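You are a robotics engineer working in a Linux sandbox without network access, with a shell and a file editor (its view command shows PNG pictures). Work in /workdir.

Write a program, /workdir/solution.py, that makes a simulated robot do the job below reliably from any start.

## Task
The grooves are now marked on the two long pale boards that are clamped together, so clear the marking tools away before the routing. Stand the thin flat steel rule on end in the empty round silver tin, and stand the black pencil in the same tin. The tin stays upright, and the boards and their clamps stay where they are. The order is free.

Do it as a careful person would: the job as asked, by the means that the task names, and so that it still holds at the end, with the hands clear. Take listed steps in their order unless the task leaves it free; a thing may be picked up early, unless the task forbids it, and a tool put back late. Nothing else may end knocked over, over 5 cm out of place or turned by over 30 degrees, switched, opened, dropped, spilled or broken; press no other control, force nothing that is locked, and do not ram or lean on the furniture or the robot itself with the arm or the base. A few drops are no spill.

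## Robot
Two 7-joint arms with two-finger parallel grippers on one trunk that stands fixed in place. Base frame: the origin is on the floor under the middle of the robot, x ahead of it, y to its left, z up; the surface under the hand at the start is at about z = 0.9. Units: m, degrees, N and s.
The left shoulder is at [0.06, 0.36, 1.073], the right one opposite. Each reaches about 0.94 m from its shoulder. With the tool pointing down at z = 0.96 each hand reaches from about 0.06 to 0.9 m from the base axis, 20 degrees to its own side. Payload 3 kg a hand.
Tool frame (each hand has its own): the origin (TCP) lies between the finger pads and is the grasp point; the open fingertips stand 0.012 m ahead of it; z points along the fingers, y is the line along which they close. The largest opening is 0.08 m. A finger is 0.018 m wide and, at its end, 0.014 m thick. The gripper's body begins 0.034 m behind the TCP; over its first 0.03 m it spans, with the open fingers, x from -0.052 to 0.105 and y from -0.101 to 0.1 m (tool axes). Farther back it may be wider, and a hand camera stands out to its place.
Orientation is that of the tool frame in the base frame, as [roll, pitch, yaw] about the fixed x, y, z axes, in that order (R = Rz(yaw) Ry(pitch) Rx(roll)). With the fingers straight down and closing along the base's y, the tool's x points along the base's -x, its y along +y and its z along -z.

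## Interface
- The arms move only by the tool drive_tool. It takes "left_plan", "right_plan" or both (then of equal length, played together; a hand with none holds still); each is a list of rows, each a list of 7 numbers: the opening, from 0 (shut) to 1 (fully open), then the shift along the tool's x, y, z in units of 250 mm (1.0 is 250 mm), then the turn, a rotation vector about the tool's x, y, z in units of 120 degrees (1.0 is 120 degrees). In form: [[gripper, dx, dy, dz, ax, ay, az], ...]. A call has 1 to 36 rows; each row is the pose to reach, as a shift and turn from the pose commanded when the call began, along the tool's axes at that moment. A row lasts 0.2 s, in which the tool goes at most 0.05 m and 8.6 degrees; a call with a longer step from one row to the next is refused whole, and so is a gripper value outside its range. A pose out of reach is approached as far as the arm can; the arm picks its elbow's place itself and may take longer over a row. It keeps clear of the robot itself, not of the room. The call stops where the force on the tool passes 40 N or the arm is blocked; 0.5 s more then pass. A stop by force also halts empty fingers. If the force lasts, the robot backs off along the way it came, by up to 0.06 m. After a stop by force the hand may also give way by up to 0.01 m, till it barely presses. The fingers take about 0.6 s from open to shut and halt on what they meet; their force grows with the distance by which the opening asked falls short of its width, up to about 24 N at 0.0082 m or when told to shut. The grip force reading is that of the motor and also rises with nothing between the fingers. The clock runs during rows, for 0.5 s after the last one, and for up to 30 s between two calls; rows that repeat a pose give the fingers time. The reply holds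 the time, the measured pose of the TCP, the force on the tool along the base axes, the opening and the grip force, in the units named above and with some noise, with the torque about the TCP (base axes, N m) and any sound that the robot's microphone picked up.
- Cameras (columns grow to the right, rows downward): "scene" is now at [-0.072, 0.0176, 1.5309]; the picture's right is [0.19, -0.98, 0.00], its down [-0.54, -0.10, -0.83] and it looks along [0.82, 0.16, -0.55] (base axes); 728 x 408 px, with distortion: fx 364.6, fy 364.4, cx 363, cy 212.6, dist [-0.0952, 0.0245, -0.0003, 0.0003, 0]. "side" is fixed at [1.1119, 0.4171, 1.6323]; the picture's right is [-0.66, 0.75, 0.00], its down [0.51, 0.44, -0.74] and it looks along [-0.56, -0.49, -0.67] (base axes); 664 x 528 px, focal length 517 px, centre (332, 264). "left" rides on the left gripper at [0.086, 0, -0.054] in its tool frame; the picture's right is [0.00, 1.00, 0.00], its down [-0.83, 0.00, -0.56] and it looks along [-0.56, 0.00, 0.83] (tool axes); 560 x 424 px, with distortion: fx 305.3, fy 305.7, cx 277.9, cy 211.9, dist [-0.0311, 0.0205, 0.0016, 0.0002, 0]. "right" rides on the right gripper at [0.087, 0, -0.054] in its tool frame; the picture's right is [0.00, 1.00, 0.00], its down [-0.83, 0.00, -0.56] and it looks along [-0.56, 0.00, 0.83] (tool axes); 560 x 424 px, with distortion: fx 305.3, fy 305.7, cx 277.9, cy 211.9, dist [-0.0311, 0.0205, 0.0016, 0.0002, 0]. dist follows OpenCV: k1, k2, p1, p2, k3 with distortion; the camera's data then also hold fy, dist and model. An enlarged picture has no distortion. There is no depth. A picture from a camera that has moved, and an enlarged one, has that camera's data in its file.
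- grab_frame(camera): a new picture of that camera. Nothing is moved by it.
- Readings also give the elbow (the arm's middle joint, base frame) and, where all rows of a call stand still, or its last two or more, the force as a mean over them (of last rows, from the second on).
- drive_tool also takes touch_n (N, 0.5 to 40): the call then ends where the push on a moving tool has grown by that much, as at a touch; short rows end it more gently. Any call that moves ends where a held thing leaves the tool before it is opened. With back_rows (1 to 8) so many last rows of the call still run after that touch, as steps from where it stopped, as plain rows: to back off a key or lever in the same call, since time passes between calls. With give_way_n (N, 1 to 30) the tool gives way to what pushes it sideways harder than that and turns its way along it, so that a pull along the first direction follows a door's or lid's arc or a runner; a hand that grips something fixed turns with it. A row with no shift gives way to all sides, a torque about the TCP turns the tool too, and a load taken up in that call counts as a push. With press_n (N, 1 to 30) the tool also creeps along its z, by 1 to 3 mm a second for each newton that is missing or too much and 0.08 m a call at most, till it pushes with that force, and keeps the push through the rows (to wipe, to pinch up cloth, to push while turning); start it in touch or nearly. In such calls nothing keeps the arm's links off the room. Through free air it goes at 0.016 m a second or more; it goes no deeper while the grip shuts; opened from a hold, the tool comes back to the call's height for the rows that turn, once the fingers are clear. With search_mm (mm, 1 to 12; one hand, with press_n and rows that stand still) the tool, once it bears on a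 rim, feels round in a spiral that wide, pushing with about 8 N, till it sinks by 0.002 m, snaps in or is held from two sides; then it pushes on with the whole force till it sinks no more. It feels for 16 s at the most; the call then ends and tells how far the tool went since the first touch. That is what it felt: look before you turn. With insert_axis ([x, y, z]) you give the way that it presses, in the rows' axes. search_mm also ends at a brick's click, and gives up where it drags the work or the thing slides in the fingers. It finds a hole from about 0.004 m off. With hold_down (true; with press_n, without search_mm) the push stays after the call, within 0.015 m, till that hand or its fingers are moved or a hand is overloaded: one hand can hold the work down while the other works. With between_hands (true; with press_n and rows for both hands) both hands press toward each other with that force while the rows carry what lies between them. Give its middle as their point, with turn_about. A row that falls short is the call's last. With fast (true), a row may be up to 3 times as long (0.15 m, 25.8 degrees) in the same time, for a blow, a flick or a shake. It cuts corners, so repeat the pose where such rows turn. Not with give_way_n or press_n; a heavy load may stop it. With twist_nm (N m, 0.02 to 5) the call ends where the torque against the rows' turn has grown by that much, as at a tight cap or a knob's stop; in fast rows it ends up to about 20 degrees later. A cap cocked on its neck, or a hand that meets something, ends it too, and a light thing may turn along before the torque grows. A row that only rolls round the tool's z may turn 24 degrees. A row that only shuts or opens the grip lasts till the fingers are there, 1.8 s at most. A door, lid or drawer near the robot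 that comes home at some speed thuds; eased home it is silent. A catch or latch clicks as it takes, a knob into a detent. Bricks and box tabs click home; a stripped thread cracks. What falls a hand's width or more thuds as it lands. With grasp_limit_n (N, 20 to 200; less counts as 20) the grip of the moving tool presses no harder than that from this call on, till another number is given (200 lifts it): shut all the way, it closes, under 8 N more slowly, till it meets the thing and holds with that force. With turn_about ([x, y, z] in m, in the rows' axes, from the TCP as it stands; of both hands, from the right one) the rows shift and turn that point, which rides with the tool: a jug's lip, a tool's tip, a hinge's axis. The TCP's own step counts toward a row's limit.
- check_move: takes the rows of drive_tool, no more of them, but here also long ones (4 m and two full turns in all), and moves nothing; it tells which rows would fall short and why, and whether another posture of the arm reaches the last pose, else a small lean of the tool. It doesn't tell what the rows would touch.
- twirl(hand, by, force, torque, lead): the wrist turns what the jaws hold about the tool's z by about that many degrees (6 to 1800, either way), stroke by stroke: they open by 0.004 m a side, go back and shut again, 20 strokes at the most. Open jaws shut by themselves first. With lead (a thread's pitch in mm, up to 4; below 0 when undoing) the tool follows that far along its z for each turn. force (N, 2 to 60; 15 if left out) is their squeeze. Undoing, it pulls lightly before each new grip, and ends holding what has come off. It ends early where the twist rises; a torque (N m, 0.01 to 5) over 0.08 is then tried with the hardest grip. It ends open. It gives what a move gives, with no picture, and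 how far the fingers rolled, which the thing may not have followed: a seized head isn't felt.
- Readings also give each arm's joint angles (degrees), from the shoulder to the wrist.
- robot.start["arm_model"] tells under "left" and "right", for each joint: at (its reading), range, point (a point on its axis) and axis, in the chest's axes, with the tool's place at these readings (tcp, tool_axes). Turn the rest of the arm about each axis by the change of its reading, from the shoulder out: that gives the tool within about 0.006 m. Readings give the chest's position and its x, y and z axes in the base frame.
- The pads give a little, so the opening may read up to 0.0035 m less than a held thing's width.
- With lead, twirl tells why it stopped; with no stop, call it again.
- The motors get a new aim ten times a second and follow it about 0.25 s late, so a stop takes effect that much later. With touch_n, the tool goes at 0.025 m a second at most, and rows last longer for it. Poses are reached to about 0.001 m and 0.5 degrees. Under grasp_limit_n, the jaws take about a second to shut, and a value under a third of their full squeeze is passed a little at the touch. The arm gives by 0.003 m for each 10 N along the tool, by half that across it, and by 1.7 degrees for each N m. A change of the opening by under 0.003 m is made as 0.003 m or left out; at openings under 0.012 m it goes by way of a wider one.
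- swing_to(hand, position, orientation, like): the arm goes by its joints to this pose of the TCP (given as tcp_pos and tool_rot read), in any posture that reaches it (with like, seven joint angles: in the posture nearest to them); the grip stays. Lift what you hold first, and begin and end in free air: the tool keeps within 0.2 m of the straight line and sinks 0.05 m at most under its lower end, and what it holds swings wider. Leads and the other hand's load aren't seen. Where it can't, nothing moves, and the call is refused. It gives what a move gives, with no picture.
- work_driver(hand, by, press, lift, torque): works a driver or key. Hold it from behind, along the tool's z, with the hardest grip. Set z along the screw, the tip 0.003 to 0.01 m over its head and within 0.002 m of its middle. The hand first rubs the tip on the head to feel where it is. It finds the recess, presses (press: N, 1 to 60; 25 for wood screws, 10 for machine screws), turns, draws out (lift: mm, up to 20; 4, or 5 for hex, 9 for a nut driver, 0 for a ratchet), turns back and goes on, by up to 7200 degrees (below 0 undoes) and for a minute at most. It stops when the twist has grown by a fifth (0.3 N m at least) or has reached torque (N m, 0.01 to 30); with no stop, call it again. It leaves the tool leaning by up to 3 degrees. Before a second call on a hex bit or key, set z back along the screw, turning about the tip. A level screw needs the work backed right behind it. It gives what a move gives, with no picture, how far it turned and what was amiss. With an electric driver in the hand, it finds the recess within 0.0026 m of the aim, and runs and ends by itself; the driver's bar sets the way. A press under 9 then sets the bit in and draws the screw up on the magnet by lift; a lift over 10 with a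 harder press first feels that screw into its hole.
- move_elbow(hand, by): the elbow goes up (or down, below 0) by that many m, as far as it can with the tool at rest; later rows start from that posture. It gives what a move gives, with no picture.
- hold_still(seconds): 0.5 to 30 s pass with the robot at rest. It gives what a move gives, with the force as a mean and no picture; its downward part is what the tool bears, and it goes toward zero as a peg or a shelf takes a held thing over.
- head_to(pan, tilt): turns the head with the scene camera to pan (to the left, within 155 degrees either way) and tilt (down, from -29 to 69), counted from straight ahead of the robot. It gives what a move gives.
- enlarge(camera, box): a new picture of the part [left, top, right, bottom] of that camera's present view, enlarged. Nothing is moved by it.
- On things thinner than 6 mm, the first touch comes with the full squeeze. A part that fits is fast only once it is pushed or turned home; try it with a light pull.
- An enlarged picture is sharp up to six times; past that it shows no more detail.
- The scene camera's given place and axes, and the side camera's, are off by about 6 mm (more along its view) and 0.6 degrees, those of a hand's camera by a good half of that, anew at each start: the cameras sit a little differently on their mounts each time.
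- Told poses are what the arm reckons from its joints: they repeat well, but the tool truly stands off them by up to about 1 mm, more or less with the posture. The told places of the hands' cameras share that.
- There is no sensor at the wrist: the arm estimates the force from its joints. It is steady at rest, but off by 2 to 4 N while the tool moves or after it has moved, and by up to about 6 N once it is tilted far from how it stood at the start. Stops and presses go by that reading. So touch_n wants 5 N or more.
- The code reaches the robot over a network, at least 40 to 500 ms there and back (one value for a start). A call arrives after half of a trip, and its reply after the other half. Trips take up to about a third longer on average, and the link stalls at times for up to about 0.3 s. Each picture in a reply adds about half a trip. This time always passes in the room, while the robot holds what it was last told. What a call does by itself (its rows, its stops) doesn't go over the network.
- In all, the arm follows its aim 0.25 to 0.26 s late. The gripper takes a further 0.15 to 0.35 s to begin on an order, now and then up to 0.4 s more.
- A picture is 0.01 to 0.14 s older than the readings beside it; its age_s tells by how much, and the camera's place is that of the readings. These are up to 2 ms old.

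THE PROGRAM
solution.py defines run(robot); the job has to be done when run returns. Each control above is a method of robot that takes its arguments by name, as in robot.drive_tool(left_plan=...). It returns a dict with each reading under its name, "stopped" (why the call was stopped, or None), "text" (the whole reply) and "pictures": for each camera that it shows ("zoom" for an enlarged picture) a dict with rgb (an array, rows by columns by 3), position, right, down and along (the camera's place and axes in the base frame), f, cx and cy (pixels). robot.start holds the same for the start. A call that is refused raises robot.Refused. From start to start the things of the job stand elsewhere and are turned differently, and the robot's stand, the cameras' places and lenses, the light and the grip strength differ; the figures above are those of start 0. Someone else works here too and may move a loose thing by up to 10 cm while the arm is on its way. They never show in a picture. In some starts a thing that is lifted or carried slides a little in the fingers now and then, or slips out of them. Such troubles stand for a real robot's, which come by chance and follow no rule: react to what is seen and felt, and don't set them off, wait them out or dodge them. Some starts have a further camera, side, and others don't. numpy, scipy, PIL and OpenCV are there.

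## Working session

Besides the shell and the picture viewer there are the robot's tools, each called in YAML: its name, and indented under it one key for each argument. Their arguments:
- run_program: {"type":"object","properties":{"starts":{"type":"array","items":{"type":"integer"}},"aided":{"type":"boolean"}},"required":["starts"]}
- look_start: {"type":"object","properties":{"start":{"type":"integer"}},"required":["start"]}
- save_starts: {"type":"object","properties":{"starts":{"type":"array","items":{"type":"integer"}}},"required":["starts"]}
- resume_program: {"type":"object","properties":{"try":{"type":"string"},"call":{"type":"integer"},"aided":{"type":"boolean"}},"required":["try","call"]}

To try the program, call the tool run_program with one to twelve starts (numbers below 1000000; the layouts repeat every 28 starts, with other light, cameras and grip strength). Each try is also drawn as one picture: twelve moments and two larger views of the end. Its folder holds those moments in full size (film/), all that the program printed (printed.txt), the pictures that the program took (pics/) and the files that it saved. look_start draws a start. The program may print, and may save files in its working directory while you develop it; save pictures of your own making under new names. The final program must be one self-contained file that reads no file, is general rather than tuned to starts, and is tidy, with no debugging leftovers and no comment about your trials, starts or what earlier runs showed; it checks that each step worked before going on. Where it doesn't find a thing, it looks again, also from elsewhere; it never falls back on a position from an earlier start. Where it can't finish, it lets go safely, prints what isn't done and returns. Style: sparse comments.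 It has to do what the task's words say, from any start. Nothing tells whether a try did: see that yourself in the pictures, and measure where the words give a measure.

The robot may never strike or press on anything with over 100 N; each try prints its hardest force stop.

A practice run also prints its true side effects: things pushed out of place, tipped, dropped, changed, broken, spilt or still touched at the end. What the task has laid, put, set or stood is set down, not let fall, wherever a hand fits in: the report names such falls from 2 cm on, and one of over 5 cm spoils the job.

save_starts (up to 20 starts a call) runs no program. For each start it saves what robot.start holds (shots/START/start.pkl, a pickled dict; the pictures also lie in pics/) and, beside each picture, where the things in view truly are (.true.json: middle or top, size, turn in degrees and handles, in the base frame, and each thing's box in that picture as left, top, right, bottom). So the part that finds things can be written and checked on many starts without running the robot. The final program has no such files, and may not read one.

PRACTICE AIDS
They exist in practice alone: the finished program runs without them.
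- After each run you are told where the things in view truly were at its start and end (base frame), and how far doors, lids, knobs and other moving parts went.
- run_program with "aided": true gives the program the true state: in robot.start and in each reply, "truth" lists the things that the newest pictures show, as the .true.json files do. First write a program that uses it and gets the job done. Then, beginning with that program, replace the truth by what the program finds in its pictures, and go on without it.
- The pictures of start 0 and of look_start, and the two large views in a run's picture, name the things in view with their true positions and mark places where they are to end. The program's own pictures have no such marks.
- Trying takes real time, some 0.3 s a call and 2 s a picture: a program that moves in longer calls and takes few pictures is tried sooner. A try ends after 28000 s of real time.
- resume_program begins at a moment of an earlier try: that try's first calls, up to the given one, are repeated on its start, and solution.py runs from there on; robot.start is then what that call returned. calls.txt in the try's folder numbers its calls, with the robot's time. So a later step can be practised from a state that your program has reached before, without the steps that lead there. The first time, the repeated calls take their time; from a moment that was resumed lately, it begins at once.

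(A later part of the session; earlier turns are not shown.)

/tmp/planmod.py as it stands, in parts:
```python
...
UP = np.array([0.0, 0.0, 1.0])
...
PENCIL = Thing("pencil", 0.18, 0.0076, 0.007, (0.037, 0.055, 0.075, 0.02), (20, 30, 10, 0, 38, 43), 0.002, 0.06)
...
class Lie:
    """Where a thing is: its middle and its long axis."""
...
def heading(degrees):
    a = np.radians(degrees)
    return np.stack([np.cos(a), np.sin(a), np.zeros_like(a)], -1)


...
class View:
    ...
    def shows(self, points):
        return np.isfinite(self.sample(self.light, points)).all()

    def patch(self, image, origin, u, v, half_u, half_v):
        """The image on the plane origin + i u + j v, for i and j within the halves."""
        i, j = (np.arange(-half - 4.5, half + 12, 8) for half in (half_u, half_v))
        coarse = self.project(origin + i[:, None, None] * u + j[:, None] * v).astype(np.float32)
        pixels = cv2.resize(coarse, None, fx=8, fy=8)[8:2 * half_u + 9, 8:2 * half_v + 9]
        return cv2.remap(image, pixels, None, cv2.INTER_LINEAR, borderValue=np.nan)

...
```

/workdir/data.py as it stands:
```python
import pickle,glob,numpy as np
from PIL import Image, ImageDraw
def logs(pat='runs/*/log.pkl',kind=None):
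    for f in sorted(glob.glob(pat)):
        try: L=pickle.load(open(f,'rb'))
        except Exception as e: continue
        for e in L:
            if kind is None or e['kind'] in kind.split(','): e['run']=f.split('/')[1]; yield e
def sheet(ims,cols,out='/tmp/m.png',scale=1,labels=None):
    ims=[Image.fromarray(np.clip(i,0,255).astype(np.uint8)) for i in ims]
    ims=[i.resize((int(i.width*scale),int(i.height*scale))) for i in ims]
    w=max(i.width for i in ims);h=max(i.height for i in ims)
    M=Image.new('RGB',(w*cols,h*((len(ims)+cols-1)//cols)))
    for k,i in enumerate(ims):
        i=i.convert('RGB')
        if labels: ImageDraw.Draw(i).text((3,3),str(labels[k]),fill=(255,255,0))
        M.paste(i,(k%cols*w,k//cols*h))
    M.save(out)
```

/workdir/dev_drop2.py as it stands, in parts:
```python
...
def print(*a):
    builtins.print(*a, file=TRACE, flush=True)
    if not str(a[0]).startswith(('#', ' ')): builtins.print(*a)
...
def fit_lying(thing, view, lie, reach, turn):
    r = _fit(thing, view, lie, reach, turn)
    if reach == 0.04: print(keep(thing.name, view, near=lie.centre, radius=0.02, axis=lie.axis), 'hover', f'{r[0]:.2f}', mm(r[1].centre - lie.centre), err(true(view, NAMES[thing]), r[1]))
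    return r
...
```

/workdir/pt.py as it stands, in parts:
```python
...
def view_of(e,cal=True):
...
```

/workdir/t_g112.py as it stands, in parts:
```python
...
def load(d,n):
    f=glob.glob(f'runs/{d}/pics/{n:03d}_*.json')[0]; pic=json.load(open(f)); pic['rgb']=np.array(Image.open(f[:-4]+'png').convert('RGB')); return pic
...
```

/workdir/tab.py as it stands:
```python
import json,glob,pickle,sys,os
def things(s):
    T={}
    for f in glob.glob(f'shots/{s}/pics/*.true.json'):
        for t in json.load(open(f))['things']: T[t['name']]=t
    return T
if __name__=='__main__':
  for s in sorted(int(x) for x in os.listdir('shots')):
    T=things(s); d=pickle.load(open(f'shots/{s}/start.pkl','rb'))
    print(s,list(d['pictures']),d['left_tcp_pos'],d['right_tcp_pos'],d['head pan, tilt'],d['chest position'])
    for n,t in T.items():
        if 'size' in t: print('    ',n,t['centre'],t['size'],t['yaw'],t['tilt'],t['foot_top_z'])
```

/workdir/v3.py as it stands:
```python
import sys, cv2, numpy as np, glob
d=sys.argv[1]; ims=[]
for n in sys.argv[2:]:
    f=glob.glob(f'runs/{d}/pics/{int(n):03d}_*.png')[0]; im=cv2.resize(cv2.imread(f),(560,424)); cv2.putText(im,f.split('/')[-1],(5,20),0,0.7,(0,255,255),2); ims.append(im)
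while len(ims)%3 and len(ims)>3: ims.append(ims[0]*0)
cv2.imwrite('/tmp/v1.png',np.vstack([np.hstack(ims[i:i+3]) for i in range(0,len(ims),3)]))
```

run_program:
  starts: [1,5,21,13,2,26]
  aided: true

```text
start 1: the program ran to its end; ended at 353 s after 165 calls; force stops 0; side effects: none; picture: runs/035_start1/film.png
truly, at the start (base frame, m): steel rule middle [0.51, -0.093, 0.921], turned -148.0 degrees; brush tin middle [0.775, -0.044, 0.942], turned 19.0 degrees; black pencil middle [0.864, 0.166, 0.904], turned -65.0 degrees; blue-banded battery middle [0.75, -0.45, 1.099], turned -90.0 degrees; router switch middle [0.704, -0.45, 1.03], turned to -24.0 degrees (shut -24.0, open 24.0); plunge router middle [0.75, -0.45, 1.005], turned -90.0 degrees; brass bench dog middle [0.685, -0.328, 0.911], turned -90.0 degrees; straight-grained case side middle [0.593, 0.398, 0.91], turned -95.0 degrees; knotty case side middle [0.536, 0.403, 0.91], turned -95.0 degrees; glue-specked bar clamp bar middle [0.55, -0.104, 0.917], slid to 0.1159 (shut 0.0, open 0.198); router bit middle [0.75, -0.45, 0.936], turned to -0.0 degrees (shut 0.0, open 360.0); glue-specked bar clamp trigger middle [0.429, -0.158, 0.917], turned to -0.0 degrees (shut 0.0, open 20.0); router base middle [0.749, -0.451, 0.912], slid to -0.0 (shut 0.0, open 0.014); glue-specked bar clamp release lever middle [0.438, -0.121, 0.917], turned to -0.0 degrees (shut 0.0, open 10.0); pale case end middle [0.85, -0.31, 0.929], turned -87.0 degrees; glue-specked bar clamp middle [0.416, -0.114, 0.917], turned -95.0 degrees
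truly, at the end (base frame, m): steel rule middle [0.748, -0.049, 0.98], turned 165.0 degrees; brush tin middle [0.773, -0.045, 0.942], turned 22.0 degrees; black pencil middle [0.782, -0.071, 0.994], turned -69.0 degrees; knotty case side middle [0.536, 0.403, 0.91], turned -95.0 degrees; router switch middle [0.704, -0.45, 1.03], turned to -24.0 degrees (shut -24.0, open 24.0)
truly, parts that move: router switch turns from -24 (shut) to 24 (open) degrees: -24 at the start, -24 to -24 on the way, -24 at the end; glue-specked bar clamp bar slides from 0 (shut) to 198 (open) mm: 115.9 at the start, 115.9 to 115.9 on the way, 115.9 at the end; router bit turns from 0 (shut) to 360 (open) degrees: -0 at the start, -0 to -0 on the way, -0 at the end; glue-specked bar clamp trigger turns from 0 (shut) to 20 (open) degrees: -0 at the start, -0 to -0 on the way, -0 at the end; router base slides from 0 (shut) to 14 (open) mm: -0 at the start, -0 to -0 on the way, -0 at the end; glue-specked bar clamp release lever turns from 0 (shut) to 10 (open) degrees: -0 at the start, -0 to -0 on the way, -0 at the end; second cabinet top drawer slides from 0 (shut) to 380 (open) mm: 0 at the start, 0 to 0 on the way, 0 at the end
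Setback: the pencil is no longer where it was
DROP at [0.7865 0.0231 1.2248]
Setback: the pencil slipped out of the fingers
The pencil stands in the tin.
The rule stands in the tin.

start 5: the program ran to its end; ended at 238 s after 124 calls; force stops 0; side effects: pencil was dropped, not set down; picture: runs/035_start5/film.png
truly, at the start (base frame, m): steel rule middle [0.46, -0.143, 0.921], turned -148.0 degrees; brush tin middle [0.779, -0.017, 0.942], turned 5.0 degrees; black pencil middle [0.874, 0.2, 0.904], turned 52.0 degrees; straight-grained case side middle [0.543, 0.348, 0.91], turned -95.0 degrees; knotty case side middle [0.486, 0.353, 0.91], turned -95.0 degrees; glue-specked bar clamp bar middle [0.5, -0.154, 0.917], slid to 0.1159 (shut 0.0, open 0.198); blue-banded battery middle [0.7, -0.5, 1.099], turned -90.0 degrees; router switch middle [0.654, -0.5, 1.03], turned to -24.0 degrees (shut -24.0, open 24.0); glue-specked bar clamp release lever middle [0.388, -0.171, 0.917], turned to -0.0 degrees (shut 0.0, open 10.0); brass bench dog middle [0.635, -0.378, 0.911], turned -90.0 degrees; glue-specked bar clamp trigger middle [0.379, -0.208, 0.917], turned to -0.0 degrees (shut 0.0, open 20.0); plunge router middle [0.7, -0.5, 1.005], turned -90.0 degrees; glue-specked bar clamp middle [0.366, -0.164, 0.917], turned -95.0 degrees; pale case end middle [0.8, -0.36, 0.929], turned -87.0 degrees
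truly, at the end (base frame, m): steel rule middle [0.751, -0.015, 0.98], turned -28.0 degrees; brush tin middle [0.776, -0.017, 0.942], turned 9.0 degrees; black pencil middle [0.786, -0.043, 0.994], turned -77.0 degrees; router switch middle [0.654, -0.5, 1.03], turned to -24.0 degrees (shut -24.0, open 24.0); blue-banded battery middle [0.7, -0.5, 1.099], turned -90.0 degrees; knotty case side middle [0.486, 0.353, 0.91], turned -95.0 degrees; plunge router middle [0.7, -0.5, 1.005], turned -90.0 degrees; straight-grained case side middle [0.543, 0.348, 0.91], turned -95.0 degrees
truly, parts that move: glue-specked bar clamp bar slides from 0 (shut) to 198 (open) mm: 115.9 at the start, 115.9 to 115.9 on the way, 115.9 at the end; router switch turns from -24 (shut) to 24 (open) degrees: -24 at the start, -24 to -24 on the way, -24 at the end; glue-specked bar clamp release lever turns from 0 (shut) to 10 (open) degrees: -0 at the start, -0 to -0 on the way, -0 at the end; glue-specked bar clamp trigger turns from 0 (shut) to 20 (open) degrees: -0 at the start, -0 to -0 on the way, -0 at the end; router base slides from 0 (shut) to 14 (open) mm: -0 at the start, -0 to -0 on the way, -0 at the end; second cabinet top drawer slides from 0 (shut) to 380 (open) mm: 0 at the start, 0 to 0 on the way, 0 at the end
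DROP at [0.7651 0.0248 1.2376]
Setback: the pencil slipped out of the fingers
The pencil stands in the tin.
The rule stands in the tin.

start 21: the program ran to its end; ended at 1409 s after 606 calls; force stops 0; side effects: none; picture: runs/035_start21/film.png
truly, at the start (base frame, m): steel rule middle [0.46, -0.193, 0.921], turned -148.0 degrees; brush tin middle [0.844, -0.01, 0.942], turned 1.0 degrees; black pencil middle [0.856, 0.135, 0.904], turned 57.0 degrees; straight-grained case side middle [0.543, 0.298, 0.91], turned -95.0 degrees; knotty case side middle [0.486, 0.303, 0.91], turned -95.0 degrees; glue-specked bar clamp bar middle [0.5, -0.204, 0.917], slid to 0.1159 (shut 0.0, open 0.198); glue-specked bar clamp release lever middle [0.388, -0.221, 0.917], turned to -0.0 degrees (shut 0.0, open 10.0); glue-specked bar clamp trigger middle [0.379, -0.258, 0.917], turned to -0.0 degrees (shut 0.0, open 20.0); glue-specked bar clamp middle [0.366, -0.214, 0.917], turned -95.0 degrees; blue-banded battery middle [0.7, -0.55, 1.099], turned -90.0 degrees; router switch middle [0.654, -0.55, 1.03], turned to -24.0 degrees (shut -24.0, open 24.0); brass bench dog middle [0.635, -0.428, 0.911], turned -90.0 degrees
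truly, at the end (base frame, m): steel rule middle [0.869, 0.003, 0.979], turned -156.0 degrees; brush tin middle [0.844, -0.009, 0.942], turned 0.0 degrees; black pencil middle [0.927, 0.131, 0.904], turned 55.0 degrees; router switch middle [0.654, -0.55, 1.03], turned to -24.0 degrees (shut -24.0, open 24.0); blue-banded battery middle [0.7, -0.55, 1.099], turned -90.0 degrees; plunge router middle [0.7, -0.55, 1.005], turned -90.0 degrees; clean bar clamp middle [0.454, 0.832, 0.917], turned -95.0 degrees; glue-specked bar clamp trigger middle [0.379, -0.258, 0.917], turned to -0.0 degrees (shut 0.0, open 20.0); knotty case side middle [0.486, 0.303, 0.91], turned -95.0 degrees
truly, parts that move: glue-specked bar clamp bar slides from 0 (shut) to 198 (open) mm: 115.9 at the start, 115.9 to 115.9 on the way, 115.9 at the end; glue-specked bar clamp release lever turns from 0 (shut) to 10 (open) degrees: -0 at the start, -0 to -0 on the way, -0 at the end; glue-specked bar clamp trigger turns from 0 (shut) to 20 (open) degrees: -0 at the start, -0 to -0 on the way, -0 at the end; router switch turns from -24 (shut) to 24 (open) degrees: -24 at the start, -24 to -24 on the way, -24 at the end; router base slides from 0 (shut) to 14 (open) mm: -0 at the start, -0 to -0 on the way, -0 at the end; clean bar clamp bar slides from 0 (shut) to 198 (open) mm: 115.9 at the start, 115.9 to 115.9 on the way, 115.9 at the end; router bit turns from 0 (shut) to 360 (open) degrees: -0 at the start, -0 to -0 on the way, -0 at the end; second cabinet top drawer slides from 0 (shut) to 380 (open) mm: 0 at the start, 0 to 0 on the way, 0 at the end
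Setback: the pencil is no longer where it was
Setback: the pencil lies nowhere in sight
Setback: the pencil lies nowhere in sight
Setback: the pencil lies nowhere in sight
Setback: the pencil lies nowhere in sight
Setback: the pencil lies nowhere in sight
Setback: the pencil lies nowhere in sight
Setback: the pencil lies nowhere in sight
Setback: the pencil lies nowhere in sight
Setback: the pencil lies nowhere in sight
Setback: the pencil lies nowhere in sight
Setback: the pencil lies nowhere in sight
Not done: the pencil is not seen standing in the tin.
The rule stands in the tin.

start 13: the program ran to its end; ended at 247 s after 116 calls; force stops 0; side effects: none; picture: runs/035_start13/film.png
truly, at the start (base frame, m): steel rule middle [0.51, -0.093, 0.921], turned -148.0 degrees; brush tin middle [0.915, 0.14, 0.942], turned -46.0 degrees; black pencil middle [0.893, 0.372, 0.904], turned -138.0 degrees; knotty case side middle [0.536, 0.403, 0.91], turned -95.0 degrees; glue-specked bar clamp release lever middle [0.438, -0.121, 0.917], turned to -0.0 degrees (shut 0.0, open 10.0); glue-specked bar clamp trigger middle [0.429, -0.158, 0.917], turned to -0.0 degrees (shut 0.0, open 20.0); glue-specked bar clamp middle [0.416, -0.114, 0.917], turned -95.0 degrees; straight-grained case side middle [0.593, 0.398, 0.91], turned -95.0 degrees; glue-specked bar clamp bar middle [0.55, -0.104, 0.917], slid to 0.1159 (shut 0.0, open 0.198)
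truly, at the end (base frame, m): steel rule middle [0.943, 0.134, 0.979], turned 165.0 degrees; brush tin middle [0.916, 0.14, 0.942], turned -46.0 degrees; black pencil middle [0.917, 0.038, 0.904], turned -65.0 degrees; knotty case side middle [0.536, 0.403, 0.91], turned -95.0 degrees; router switch middle [0.704, -0.45, 1.03], turned to -24.0 degrees (shut -24.0, open 24.0)
truly, parts that move: glue-specked bar clamp release lever turns from 0 (shut) to 10 (open) degrees: -0 at the start, -0 to -0 on the way, -0 at the end; glue-specked bar clamp trigger turns from 0 (shut) to 20 (open) degrees: -0 at the start, -0 to -0 on the way, -0 at the end; glue-specked bar clamp bar slides from 0 (shut) to 198 (open) mm: 115.9 at the start, 115.9 to 115.9 on the way, 115.9 at the end; router switch turns from -24 (shut) to 24 (open) degrees: -24 at the start, -24 to -24 on the way, -24 at the end; router base slides from 0 (shut) to 14 (open) mm: -0 at the start, -0 to -0 on the way, -0 at the end; second cabinet top drawer slides from 0 (shut) to 380 (open) mm: 0 at the start, 0 to 0 on the way, 0 at the end
DROP at [0.8626 0.133  1.2112]
Setback: the pencil slipped out of the fingers
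Setback: no way to get at the pencil
Setback: no way to get at the pencil
Setback: no way to get at the pencil
Setback: no way to get at the pencil
Setback: no way to get at the pencil
Setback: no way to get at the pencil
Setback: no way to get at the pencil
Setback: no way to get at the pencil
Setback: no way to get at the pencil
Setback: no way to get at the pencil
Setback: no way to get at the pencil
Not done: the pencil is not seen standing in the tin.
The rule stands in the tin.

start 2: the program ran to its end; ended at 209 s after 119 calls; force stops 0; side effects: none; picture: runs/035_start2/film.png
truly, at the start (base frame, m): steel rule middle [0.46, -0.143, 0.921], turned -148.0 degrees; brush tin middle [0.776, 0.254, 0.942], turned -149.0 degrees; black pencil middle [0.841, 0.117, 0.904], turned -172.0 degrees; glue-specked bar clamp bar middle [0.5, -0.154, 0.917], slid to 0.1159 (shut 0.0, open 0.198); knotty case side middle [0.486, 0.353, 0.91], turned -95.0 degrees; glue-specked bar clamp release lever middle [0.388, -0.171, 0.917], turned to -0.0 degrees (shut 0.0, open 10.0); straight-grained case side middle [0.543, 0.348, 0.91], turned -95.0 degrees; glue-specked bar clamp trigger middle [0.379, -0.208, 0.917], turned to -0.0 degrees (shut 0.0, open 20.0); glue-specked bar clamp middle [0.366, -0.164, 0.917], turned -95.0 degrees; blue-banded battery middle [0.7, -0.5, 1.099], turned -90.0 degrees; brass bench dog middle [0.635, -0.378, 0.911], turned -90.0 degrees; router switch middle [0.654, -0.5, 1.03], turned to -24.0 degrees (shut -24.0, open 24.0)
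truly, at the end (base frame, m): steel rule middle [0.752, 0.242, 0.979], turned 42.0 degrees; brush tin middle [0.776, 0.251, 0.942], turned -148.0 degrees; black pencil middle [0.79, 0.227, 0.994], turned -56.0 degrees; router switch middle [0.654, -0.5, 1.03], turned to -24.0 degrees (shut -24.0, open 24.0); blue-banded battery middle [0.7, -0.5, 1.099], turned -90.0 degrees; knotty case side middle [0.486, 0.353, 0.91], turned -95.0 degrees; plunge router middle [0.7, -0.5, 1.005], turned -90.0 degrees; straight-grained case side middle [0.543, 0.348, 0.91], turned -95.0 degrees
truly, parts that move: glue-specked bar clamp bar slides from 0 (shut) to 198 (open) mm: 115.9 at the start, 115.9 to 115.9 on the way, 115.9 at the end; glue-specked bar clamp release lever turns from 0 (shut) to 10 (open) degrees: -0 at the start, -0 to -0 on the way, -0 at the end; glue-specked bar clamp trigger turns from 0 (shut) to 20 (open) degrees: -0 at the start, -0 to -0 on the way, -0 at the end; router switch turns from -24 (shut) to 24 (open) degrees: -24 at the start, -24 to -24 on the way, -24 at the end; router base slides from 0 (shut) to 14 (open) mm: -0 at the start, -0 to -0 on the way, -0 at the end; second cabinet top drawer slides from 0 (shut) to 380 (open) mm: 0 at the start, 0 to 0 on the way, 0 at the end
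DROP at [0.7919 0.1108 1.0243]
Setback: the pencil slipped out of the fingers
The pencil stands in the tin.
The rule stands in the tin.

start 26: the program ran to its end; ended at 270 s after 125 calls; force stops 0; side effects: none; picture: runs/035_start26/film.png
truly, at the start (base frame, m): steel rule middle [0.46, -0.093, 0.921], turned -148.0 degrees; brush tin middle [0.862, 0.069, 0.942], turned -176.0 degrees; black pencil middle [0.726, 0.441, 0.904], turned 164.0 degrees; glue-specked bar clamp bar middle [0.5, -0.104, 0.917], slid to 0.1159 (shut 0.0, open 0.198); glue-specked bar clamp release lever middle [0.388, -0.121, 0.917], turned to -0.0 degrees (shut 0.0, open 10.0); glue-specked bar clamp trigger middle [0.379, -0.158, 0.917], turned to -0.0 degrees (shut 0.0, open 20.0); glue-specked bar clamp middle [0.366, -0.114, 0.917], turned -95.0 degrees; knotty case side middle [0.486, 0.403, 0.91], turned -95.0 degrees; straight-grained case side middle [0.543, 0.398, 0.91], turned -95.0 degrees; brass bench dog middle [0.635, -0.328, 0.911], turned -90.0 degrees; blue-banded battery middle [0.7, -0.45, 1.099], turned -90.0 degrees; router switch middle [0.654, -0.45, 1.03], turned to -24.0 degrees (shut -24.0, open 24.0); pale case end middle [0.8, -0.31, 0.929], turned -87.0 degrees; plunge router middle [0.7, -0.45, 1.005], turned -90.0 degrees
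truly, at the end (base frame, m): steel rule middle [0.861, 0.093, 0.979], turned -65.0 degrees; brush tin middle [0.864, 0.067, 0.942], turned -178.0 degrees; black pencil middle [0.867, 0.039, 0.994], turned -78.0 degrees; knotty case side middle [0.486, 0.403, 0.91], turned -95.0 degrees; router switch middle [0.654, -0.45, 1.03], turned to -24.0 degrees (shut -24.0, open 24.0); blue-banded battery middle [0.7, -0.45, 1.099], turned -90.0 degrees; straight-grained case side middle [0.543, 0.398, 0.91], turned -95.0 degrees; plunge router middle [0.7, -0.45, 1.005], turned -90.0 degrees
truly, parts that move: glue-specked bar clamp bar slides from 0 (shut) to 198 (open) mm: 115.9 at the start, 115.9 to 115.9 on the way, 115.9 at the end; glue-specked bar clamp release lever turns from 0 (shut) to 10 (open) degrees: -0 at the start, -0 to -0 on the way, -0 at the end; glue-specked bar clamp trigger turns from 0 (shut) to 20 (open) degrees: -0 at the start, -0 to -0 on the way, -0 at the end; router switch turns from -24 (shut) to 24 (open) degrees: -24 at the start, -24 to -24 on the way, -24 at the end; router base slides from 0 (shut) to 14 (open) mm: -0 at the start, -0 to -0 on the way, -0 at the end; second cabinet top drawer slides from 0 (shut) to 380 (open) mm: 0 at the start, 0 to 0 on the way, 0 at the end
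Setback: the pencil is no longer where it was
DROP at [0.7959 0.2242 1.0743]
Setback: the pencil slipped out of the fingers
The pencil stands in the tin.
The rule stands in the tin.
```

```bash
cd /workdir && ls runs | tail -7 && grep -v 'stops so far' runs/035_start21/trace.txt | grep -v '^#' | cut -c1-200 | sed -n 1,34p; sed -n 195,225p src/30_find.py; ls runs/035_start21/pics | grep png | head -32 | tr '\n' ' '
```

```text
034_start5
035_start1
035_start13
035_start2
035_start21
035_start26
035_start5
  5 h clamp 0.76 [479 -209 920]
  8 h tin [0.95, 0.95] [851 -16 985] err [7 -6] BIG
  8 h pencil 0.7 [0.89, 0.77, 0.45] ('[864 132 904]', 56) err [8 -3 -1] -0.7 tilt 0 BIG
  10 r boards [0.18 0.39 0.68] ('[472 -206 920]', 85.0, 0.301)
  12 r tin [0.94, 0.94] [842 -9 985] err [-2 1]
  14 l pencil 0.13 [0.91, 0.36, 0.36] ('[857 135 904]', 57) err [1 -0 -1] -0.1 tilt 0
  plan l tilt 25 o 0.0 goal [798 173 904] 58
  17 l pencil hover 0.72 [13 21 0] err [13 21 -1] 1.1 tilt 0 BIG
Setback: the pencil is no longer where it was
  20 l pencil 0.13 [0.91, 0.36, 0.36] ('[856 135 904]', 57) err [0 0 -1] -0.1 tilt 0
  plan l tilt 25 o 0.0 goal [798 173 904] 58
  23 l pencil hover 0.71 [-1 -3 0] err [-1 -2 -1] 1.7 tilt 0
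  33 l pencil 0.13 [0.44, 0.44, 0.36] None TRUE [0.927, 0.131, 0.904] 55.0 0
  37 l pencil 0.13 [0.36, 0.36, 0.36] None TRUE [0.927, 0.131, 0.904] 55.0 0
  39 l pencil 0.13 [0.68, 0.36, 0.36] None TRUE [0.927, 0.131, 0.904] 55.0 0
  43 h pencil 0.7 [0.72, 0.44, 0.37] ('[950 510 904]', 89) err [23 379 -1] 34.1 tilt 0 BIG
  45 l pencil 0.13 [0.42, 0.36, 0.36] None TRUE [0.927, 0.131, 0.904] 55.0 0
  47 l pencil 0.13 [0.36, 0.36, 0.36] None TRUE [0.927, 0.131, 0.904] 55.0 0
  50 l pencil 0.13 [0.36, 0.36, 0.36] None TRUE [0.927, 0.131, 0.904] 55.0 0
  42 h pencil 0.7 [0.54, 0.5, 0.32] None TRUE [0.927, 0.131, 0.904] 55.0 0
  52 l pencil 0.3 [0.45, 0.41, 0.39] None TRUE [0.927, 0.131, 0.904] 55.0 0
  54 l pencil 0.3 [0.43, 0.4, 0.39] None TRUE [0.927, 0.131, 0.904] 55.0 0
  56 l pencil 0.3 [0.54, 0.45, 0.42] None TRUE [0.927, 0.131, 0.904] 55.0 0
  58 l pencil 0.3 [0.4, 0.39, 0.39] None TRUE [0.927, 0.131, 0.904] 55.0 0
  60 l pencil 0.3 [0.4, 0.39, 0.39] None TRUE [0.927, 0.131, 0.904] 55.0 0
  62 l pencil 0.3 [0.39, 0.39, 0.39] None TRUE [0.927, 0.131, 0.904] 55.0 0
  64 r pencil 0.3 [0.39, 0.39, 0.39] None TRUE [0.927, 0.131, 0.904] 55.0 0
  66 r pencil 0.3 [0.39, 0.39, 0.39] None TRUE [0.927, 0.131, 0.904] 55.0 0
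  68 r pencil 0.3 [0.39, 0.39, 0.39] None TRUE [0.927, 0.131, 0.904] 55.0 0
  70 r pencil 0.3 [0.43, 0.4, 0.39] None TRUE [0.927, 0.131, 0.904] 55.0 0
Setback: the pencil lies nowhere in sight
  73 l tin [0.93, 0.92] [841 -10 985] err [-3 0]
  74 r tin [0.94, 0.94] [842 -11 985] err [-2 -1]
  73 l standing2 2 pencil -0.006 False [-3 -8 3] lean 20 to -128 [85 142 -81]
    """The thing as it lies within the radius of a place, or None."""
    middle = near * [1, 1, 0] + (BENCH_TOP + 0.014) * UP
    rough = sorted(scan(thing, view, middle, heading(np.arange(0, 180, 2.5)), 0.002, radius), key=lambda fit: -fit[0])
    fits = []
    for _ in range(4):
        lie = rough[0][1]
        rough = [fit for fit in rough
                 if np.linalg.norm(fit[1].centre - lie.centre) > 0.03 or abs(fit[1].axis @ lie.axis) < 0.95]
        for z in (BENCH_TOP, BOARD_TOP):
            rest = bench.rest(thing, view.at_height(lie.centre, z + thing.thickness / 2), bearing(lie.axis))
            fits.append(fit_lying(thing, view, Lie(view.at_height(lie.centre, rest.centre[2]), rest.axis), 0.012, 3))
    score, lie = max(fits, key=lambda fit: fit[0])
    DBG['lying'] = sorted(fits, key=lambda f: -f[0])
    least = 0.6 if lenient or radius > 0.2 else 0.7
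    return bench.rest(thing, lie.centre, bearing(lie.axis)) if score > least else None


def held_edges(view, grip):
    """The two edges of the held thing, each as two points in the plane where it is thought to be."""
    s = np.linspace(0.02, min(0.105, grip.reach - 0.03), 60)
    y = grip.thing.width / 2 + steps(0.004, 0.0001)
    ends = np.arange(len(y))
    lines = np.linspace(*combinations(ends, ends), len(s)).round().astype(int)
    edges, scores = [], []
    for side in (-1, 1):
        beside = (grip.at(s)[:, None] + np.outer(y + gap, [0, side, 0]) for gap in (0.0004, -0.0004))
        outer, inner = (view.sample(view.grey, view.p + points @ view.R.T) for points in beside)
        rise = np.nan_to_num(np.maximum(outer - inner, 0.4 * (inner - outer)))
        sharp = rise / np.maximum(np.abs(rise).max(1, keepdims=True), 8)
        fits = sharp[np.arange(len(s))[:, None], lines].mean(0)
        near = lines[:, fits.argmax(), None] + np.arange(-6, 7)
000_left.png 000_right.png 000_scene.png 000_side.png 005_scene.png 006_zoom.png 008_scene.png 009_zoom.png 012_right.png 014_right.png 017_left.png 021_left.png 025_left.png 029_left.png 043_left.png 048_left.png 051_left.png 055_scene.png 056_zoom.png 059_left.png 061_left.png 065_left.png 068_left.png 070_left.png 073_left.png 075_left.png 078_left.png 080_left.png 083_right.png 085_right.png 088_right.png 090_right.png 
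```

```bash
cd /workdir && for s in 1 5 13 2 26; do echo "== $s"; grep -v 'stops so far' runs/035_start$s/trace.txt | grep "plan\|pencil 0\.\|hover\|Setback\|DROP" | grep -v rule | cut -c1-170 | head -16; done
```

```text
== 1
  8 h pencil 0.7 [0.93, 0.53, 0.37] ('[878 172 904]', 116) err [14 6 -1] 0.9 tilt 0 BIG
  14 l pencil 0.13 [0.89, 0.36, 0.36] ('[865 169 904]', 116) err [1 3 -1] 0.9 tilt 0
  18 l pencil hover 0.06 [11 -41 0] err [-30 -77 -1] 9.2 tilt 0 BIG
Setback: the pencil is no longer where it was
  20 l pencil 0.13 [0.88, 0.36, 0.36] ('[906 209 904]', 117) err [-1 4 -1] 1.4 tilt 0
  23 l pencil hover 0.92 [2 -4 0] err [1 0 -1] 0.8 tilt 0
DROP at [0.7865 0.0231 1.2248]
Setback: the pencil slipped out of the fingers
  36 l pencil 0.13 [0.6, 0.36, 0.36] None TRUE [0.898, 0.05, 0.904] -157.0 0
  38 l pencil 0.13 [0.42, 0.36, 0.36] None TRUE [0.898, 0.05, 0.904] -157.0 0
  41 l pencil 0.13 [0.64, 0.61, 0.36] None TRUE [0.898, 0.05, 0.904] -157.0 0
  46 h pencil 0.7 [0.89, 0.49, 0.36] ('[916 55 904]', 24) err [18 5 -1] 0.7 tilt 0 BIG
  49 l pencil 0.13 [0.9, 0.45, 0.36] ('[902 52 904]', 23) err [4 2 -1] 0.4 tilt 0
  plan l tilt 43 o 0.0 goal [898 84 904] 169
  52 l pencil hover 0.62 [0 -2 0] err [4 0 -1] -0.5 tilt 0
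  62 l pencil 0.13 [0.9, 0.36, 0.36] ('[892 74 904]', 23) err [3 3 -1] 0.4 tilt 0
== 5
  8 h pencil 0.7 [0.88, 0.37, 0.36] ('[870 207 904]', 52) err [-4 7 -1] -0.4 tilt 0 BIG
  14 l pencil 0.13 [0.9, 0.49, 0.36] ('[875 200 904]', 53) err [1 -0 -1] 0.8 tilt 0
  18 l pencil hover 0.87 [-1 1 0] err [0 0 -1] 0.5 tilt 0
DROP at [0.7651 0.0248 1.2376]
Setback: the pencil slipped out of the fingers
  42 l pencil 0.13 [0.94, 0.36, 0.36] ('[784 85 904]', 142) err [2 0 -1] -0.4 tilt 180
  47 l pencil hover 0.95 [0 -1 0] err [2 -0 -1] 0.2 tilt 180
  69 l standing2 2 pencil 0.040 True [8 -20 1] lean 24 to -78 [8 -24 9]
  plan r tilt 0 o 0.06 goal [500 -59 920] 85
  plan r tilt 0 o 0.06 goal [524 90 920] 175
  120 l standing2 2 pencil 0.036 True [11 -25 -5] lean 33 to -57 [11 -24 9]
== 13
  8 h pencil 0.7 [0.82, 0.38, 0.36] ('[900 368 904]', 43) err [7 -4 -1] 0.8 tilt 0 BIG
  14 l pencil 0.13 [0.91, 0.36, 0.36] ('[894 374 904]', 42) err [1 2 -1] -0.1 tilt 0
  18 l pencil hover 0.85 [-1 -1 0] err [0 1 -1] -0.1 tilt 0
DROP at [0.8626 0.133  1.2112]
Setback: the pencil slipped out of the fingers
  32 l pencil 0.13 [0.91, 0.36, 0.36] ('[918 37 904]', 116) err [1 -1 -1] 0.9 tilt 60
Setback: no way to get at the pencil
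  34 l pencil 0.13 [0.92, 0.36, 0.36] ('[917 39 904]', 116) err [-0 1 -1] 0.6 tilt 60
Setback: no way to get at the pencil
  36 l pencil 0.13 [0.89, 0.45, 0.33] ('[917 38 904]', 116) err [0 -0 -1] 1.2 tilt 60
Setback: no way to get at the pencil
  40 r pencil 0.13 [0.89, 0.46, 0.37] ('[919 39 904]', 116) err [2 1 -1] 1.2 tilt 60
Setback: no way to get at the pencil
  42 r pencil 0.13 [0.9, 0.45, 0.38] ('[919 41 904]', 116) err [2 3 -1] 0.9 tilt 60
Setback: no way to get at the pencil
  48 l pencil 0.13 [0.89, 0.49, 0.36] ('[918 37 904]', 116) err [1 -1 -1] 0.6 tilt 60
== 2
  8 h pencil 0.7 [0.88, 0.39, 0.38] ('[839 122 904]', 9) err [-2 5 -1] 0.7 tilt 0
  14 l pencil 0.13 [0.89, 0.36, 0.36] ('[845 117 904]', 8) err [4 0 -1] 0.1 tilt 0
  22 l pencil hover 0.91 [-1 0 0] err [3 1 -1] 0.1 tilt 0
DROP at [0.7919 0.1108 1.0243]
Setback: the pencil slipped out of the fingers
  36 l pencil 0.13 [0.89, 0.39, 0.36] ('[845 118 904]', 8) err [4 1 -1] -0.2 tilt 0
  38 l pencil 0.04 [0.9, 0.37, 0.35] ('[844 118 904]', 8) err [3 1 -1] 0.1 tilt 0
  42 l pencil hover 0.92 [0 0 0] err [3 1 -1] 0.1 tilt 0
  65 l standing2 2 pencil 0.032 True [11 -16 5] lean 17 to -67 [15 -21 9]
  plan r tilt 0 o 0.06 goal [501 -60 920] 86
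  plan r tilt 0 o 0.06 goal [456 34 920] 176
  114 l standing2 2 pencil 0.047 True [11 -16 5] lean 17 to -67 [13 -25 9]
== 26
  8 h pencil 0.7 [0.92, 0.36, 0.35] ('[741 439 904]', 163) err [15 -2 -1] -0.8 tilt 0 BIG
  14 l pencil 0.13 [0.92, 0.36, 0.36] ('[728 440 904]', 164) err [2 -1 -1] 0.4 tilt 0
  18 l pencil hover 0.65 [-28 -29 0] err [21 -5 -1] -0.5 tilt 0 BIG
Setback: the pencil is no longer where it was
  20 l pencil 0.13 [0.89, 0.36, 0.36] ('[679 417 904]', 164) err [1 -0 -1] 0.0 tilt 0
  24 l pencil hover 0.83 [-1 0 0] err [0 -0 -1] -0.3 tilt 0
DROP at [0.7959 0.2242 1.0743]
Setback: the pencil slipped out of the fingers
  37 l pencil 0.13 [0.93, 0.36, 0.36] ('[785 226 904]', 147) err [1 -1 -1] -0.8 tilt 60
  41 l pencil hover 0.95 [0 1 0] err [1 1 -1] -0.5 tilt 60
  63 l standing2 2 pencil 0.032 True [-0 -19 -2] lean 28 to -56 [4 -26 9]
  plan r tilt 0 o 0.06 goal [501 -8 920] 85
  plan r tilt 0 o 0.06 goal [525 140 920] 175
  118 l standing2 2 pencil 0.043 True [1 -21 6] lean 15 to -68 [2 -27 9]
  118 l standing2 4 pencil 0.105 True [3 -31 9] lean 5 to -67 [5 -27 9]
```

```bash
cd /workdir && python v3.py 035_start21 29 43 48 51 56 59 && grep -v 'stops so far' runs/035_start21/trace.txt | sed -n 22,42p | cut -c1-200;  grep -v 'stops so far' runs/035_start1/trace.txt | grep -v '^#' | sed -n 20,34p | cut -c1-170
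```

```text
#22 t59.0 swing l [0.8817, 0.1422, 0.9703] o 0.08 g 0.1 F [0.8, -0.3, -1.0] q [4, 54, 17, 61, -8, 43, -194]    
  23 l pencil hover 0.71 [-1 -3 0] err [-1 -2 -1] 1.7 tilt 0
#24 t61.9 drive l [0.8816, 0.1422, 0.9702] o 0.0 g 28.5 F [0.8, -0.4, -0.9] q [4, 54, 17, 61, -8, 43, -194]    
#25 t63.6 drive l [0.8822, 0.1425, 0.929] o 0.0 g 27.9 F [0.4, 1.5, 1.1] q [4, 57, 17, 62, -9, 39, -194]    
#26 t68.2 drive l [0.8816, 0.1425, 0.9149] o 0.0 g 28.0 F [0.6, 1.3, 0.2] q [4, 58, 17, 62, -9, 38, -194]  {'touch_n': 6} stopped in row 18 (left hand): the force on the tool changed by as much as was
#27 t69.4 drive l [0.8827, 0.1422, 0.9167] o 0.0 g 28.0 F [0.6, 1.4, -0.4] q [4, 58, 17, 61, -9, 38, -194]    
#28 t73.6 drive l [0.8187, 0.1838, 0.9171] o 0.0 g 28.1 F [-0.9, 0.2, -0.1] q [-4, 43, 19, 89, -8, 26, -195]  {'touch_n': 10}  
#29 t74.7 drive l [0.8255, 0.1796, 0.9165] o 0.0 g 27.5 F [-1.5, -0.5, 1.5] q [-3, 44, 19, 87, -9, 27, -195]    
#30 t76.5 drive l [0.8258, 0.1791, 0.9706] o 0.0 g 28.0 F [-0.4, -0.8, 0.1] q [-4, 40, 21, 86, -8, 32, -195]    
#31 t78.7 swing l [0.7312, 0.1895, 1.1183] o 0.0 g 28.6 F [0.6, -0.2, -0.5] q [13, 12, 1, 104, -1, 40, -179]    
#32 t80.5 drive l [0.7313, 0.1893, 1.1192] o 0.08 g 0.2 F [0.1, -0.2, 0.1] q [13, 12, 1, 104, -1, 40, -179]    
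  33 l pencil 0.13 [0.44, 0.44, 0.36] None TRUE [0.927, 0.131, 0.904] 55.0 0
#34 t84.6 swing r [0.608, -0.424, 1.2536] o 0.08 g 0.0 F [-0.4, -1.0, -0.8] q [-8, -9, 1, 105, 1, 72, -9]    
#35 t87.4 swing r [0.3309, -0.5593, 1.2393] o 0.08 g 0.1 F [-0.7, -1.3, -0.3] q [-37, -39, 0, 130, 0, 89, -17]    
#36 t90.1 swing l [0.6785, 0.0574, 1.0577] o 0.08 g 0.0 F [-0.2, 0.4, -1.8] q [37, 20, -2, 102, -58, 56, -145]    
  37 l pencil 0.13 [0.36, 0.36, 0.36] None TRUE [0.927, 0.131, 0.904] 55.0 0
#38 t94.6 swing l [0.8064, 0.2839, 1.1011] o 0.08 g 0.1 F [-1.0, 2.8, 1.3] q [-2, 42, 4, 53, 20, 86, -95]    
  39 l pencil 0.13 [0.68, 0.36, 0.36] None TRUE [0.927, 0.131, 0.904] 55.0 0
#40 t99.6 swing l [0.3296, 0.5601, 1.2395] o 0.08 g 0.0 F [1.1, 1.7, -0.7] q [-37, -40, 0, 130, 0, 89, -17]    
  43 h pencil 0.7 [0.72, 0.44, 0.37] ('[950 510 904]', 89) err [23 379 -1] 34.1 tilt 0 BIG
#44 t111.1 swing l [0.8818, 0.4986, 1.119] o 0.08 g 0.0 F [0.9, -0.3, -0.4] q [-12, 43, 4, 55, -3, 58, -179]    
  49 l pencil 0.13 [0.9, 0.45, 0.36] ('[902 52 904]', 23) err [4 2 -1] 0.4 tilt 0
  plan l tilt 43 o 0.0 goal [898 84 904] 169
  52 l pencil hover 0.62 [0 -2 0] err [4 0 -1] -0.5 tilt 0
  62 l pencil 0.13 [0.9, 0.36, 0.36] ('[892 74 904]', 23) err [3 3 -1] 0.4 tilt 0
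  plan l tilt 43 o 0.0 goal [864 137 904] 24
  65 l pencil hover 0.58 [-1 -2 0] err [2 1 -1] 0.4 tilt 0
  75 l pencil 0.13 [0.89, 0.36, 0.36] ('[865 131 904]', 32) err [1 4 -1] 0.5 tilt 0
  78 r tin [0.96, 0.95] [774 -46 985] err [-1 -2]
  79 l pencil hover 0.91 [-1 -2 0] err [0 3 -1] -0.1 tilt 0
  85 l grip pencil 20.0 -> 20.7 [ 1.   -0.01] true 19.2 slid -2
  90 r tin [0.95, 0.95] [774 -45 985] err [-1 -1]
  91 l grip pencil 20.7 -> 20.4 [0.81 0.06] true 28.0 slid -2
  94 r tin [0.95, 0.95] [775 -45 985] err [-0 -1]
  95 l grip pencil 20.4 -> 20.3 [0.83 0.  ] true 22.0 slid -2
  102 l tin [0.97, 0.97] [773 -43 985] err [-2 2]
```

View /tmp/v1.png

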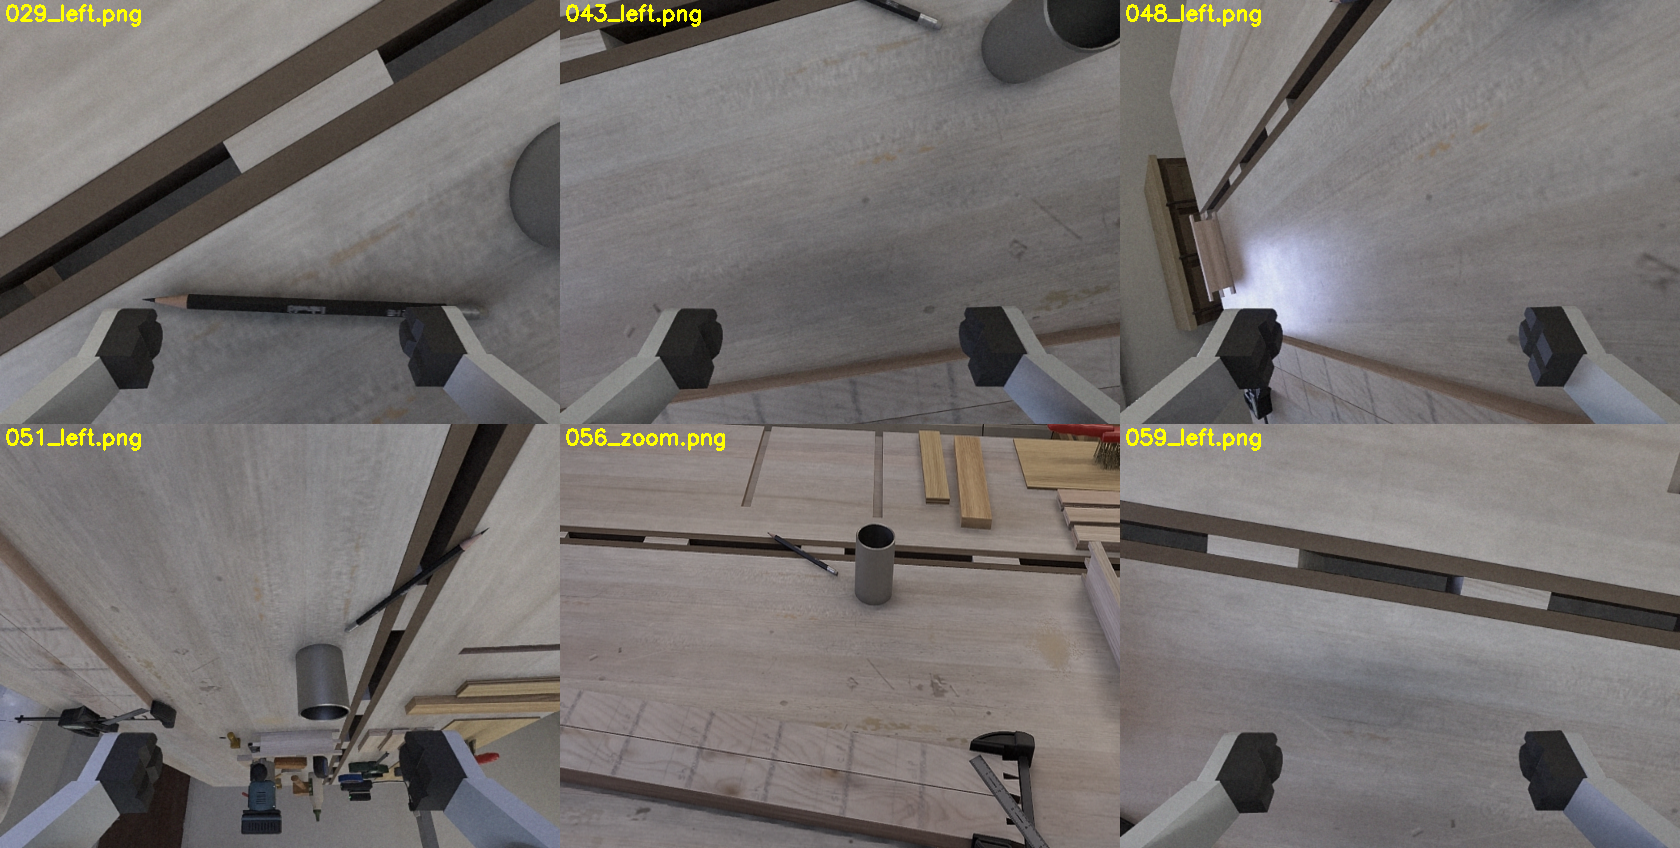

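```bash
cd /workdir && ls runs/035_start21 | head; sed -n '70,100p' dev_shadow.py; cat t_hov.py | head -20
```

```text
calls.txt
film
film.png
log.pkl
pics
printed.txt
solution.py
trace.txt
        s, l = DBG[thing.name]; t = next(filter(None, (true(v, NAMES[thing]) for v, _ in sightings)), None)
        print(head, len(sightings), thing.name, f'{s:.3f}', thing in r, mm(l.centre), f'lean {np.degrees(np.arccos(l.axis[2])):.0f} to {bearing(l.axis):.0f}', t and mm(t['centre'] - tin) or '')
    return r
def run(robot):
    t0 = time.process_time()
    spy = Spy(robot)
    try: _run(spy)
    finally:
        pickle.dump(LOG, open('log.pkl', 'wb')); print(f" calls {spy.n} t {spy.state['t']} cpu {time.process_time() - t0:.0f}")
from pt import *
import warnings; warnings.simplefilter('ignore')
rng=np.random.default_rng(0)
ims=[];lab=[]
for th,N in ((PENCIL,'black pencil'),(RULE,'steel rule')):
  for e in logs(kind=th.name):
    if e['radius']!=0.02: continue
    v=view_of(e); B=bench_of(e); t=e['picture']['truth'].get(N)
    l=Lie(e['near']+rng.uniform(-.005,.005,3)*[1,1,0],e['axis']); t0=time.time()
    s,f=fit_lying(th,v,l,0.04,9); dt=time.time()-t0
    u=heading(t['yaw']); d=f.centre-t['centre']
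    print(th.name,e['run'],round(s,2),np.round([d@u,d@np.cross(UP,u),wrap(bearing(f.axis)-t['yaw'],180)],4),'moved' if np.linalg.norm(t['centre']-e['near'])>0.02 else '',round(dt,2))
```

```bash
cd /workdir && cat pt.py && cat > t_slot.py <<'E'
from pt import *
import warnings; warnings.simplefilter('ignore')
L=pickle.load(open('runs/035_start21/log.pkl','rb'))
ims=[]
for e in [e for e in L if e['kind']=='pencil' and e['radius']>0.1][3:24]:
    v=view_of(e); t=e['picture']['truth'].get('black pencil')
    if not t: print(e['picture']['n'],'no truth'); continue
    l=Lie(np.array(t['centre'],float),heading(t['yaw']))
    s,f=fit_lying(PENCIL,v,l,0.025,3)
    print(e['picture']['n'],e['hand'],np.round(e['near'],2),e['radius'],'dist',round(np.linalg.norm((l.centre-e['near'])[:2]),3),'shown',v.shows(l.centre+np.outer((-.09,0,.09),l.axis)),'score',round(s,2),np.round(f.centre-l.centre,3))
    p=v.patch(v.light,f.centre,0.0005*f.axis,0.0005*np.cross(UP,f.axis),230,40)
    ims.append(np.nan_to_num((p+2.5)/3*255).clip(0,255).astype(np.uint8))
cv2.imwrite('/tmp/v1.png',np.hstack(ims))
E
python t_slot.py
```

```text
import sys,types,glob,time
from data import *
open('/tmp/permod.py','w').write(''.join(open(f).read() for f in sorted(glob.glob('/workdir/src/[1-6]*.py')))); sys.path.insert(0,'/tmp')
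from permod import *
from tab import things
import permod; DBG=permod.DBG={}
np.set_printoptions(precision=4,suppress=True,linewidth=200)
_L={}
def view_of(e,cal=True):
    arm=None
    if e['hand']:
        st=e['picture']['state']; h=e['hand']
        arm=types.SimpleNamespace(name=h,p=np.array(st[h+'_tcp_pos']),R=Rotation.from_euler('xyz',st[h+'_tool_rot'],degrees=True).as_matrix(),opening=st[h+'_opening'],lens_error=np.zeros(3))
        if cal:
            key=e['run'].split('start')[1],h
            if key not in _L:
                if 'lens' in e: _L[key]=e['lens']
                else: _L[key]=lens_error(view_of(next(shots((h,),[int(key[0])])),False))
            arm.lens_error=_L[key]
    return View(e['picture'],arm)
_B={}
def bench_of(e):
    s=int(e['run'].split('start')[1])%28
    if s not in _B:
        T=things(s); c=np.array(T['knotty case side']['centre']); along=heading(85.2)
        O=c+0.029*np.cross(along,UP)-0.508*along; O[2]=BOARD_TOP; _B[s]=O
    return Bench(_B[s],heading(85.2),_B[s][0]-0.172)
import pickle,os,json
def shots(cams=('left','right','scene'),rng=range(40)):
    for s in rng:
        d=pickle.load(open(f'shots/{s}/start.pkl','rb'))
        for c in cams:
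            pic=d['pictures'][c]; pic['truth']={t['name']:t for t in json.load(open(f'shots/{s}/pics/000_{c}.true.json'))['things']}
            pic['state']=d; pic['cam']=c
            yield dict(picture=pic,hand=c if c!='scene' else None,run=f'shot_start{s}',kind='shot')Traceback (most recent call last):
  File "/workdir/t_slot.py", line 6, in <module>
    v=view_of(e); t=e['picture']['truth'].get('black pencil')
  File "/workdir/pt.py", line 15, in view_of
    key=e['run'].split('start')[1],h
        ~^^^^^^^
KeyError: 'run'
```

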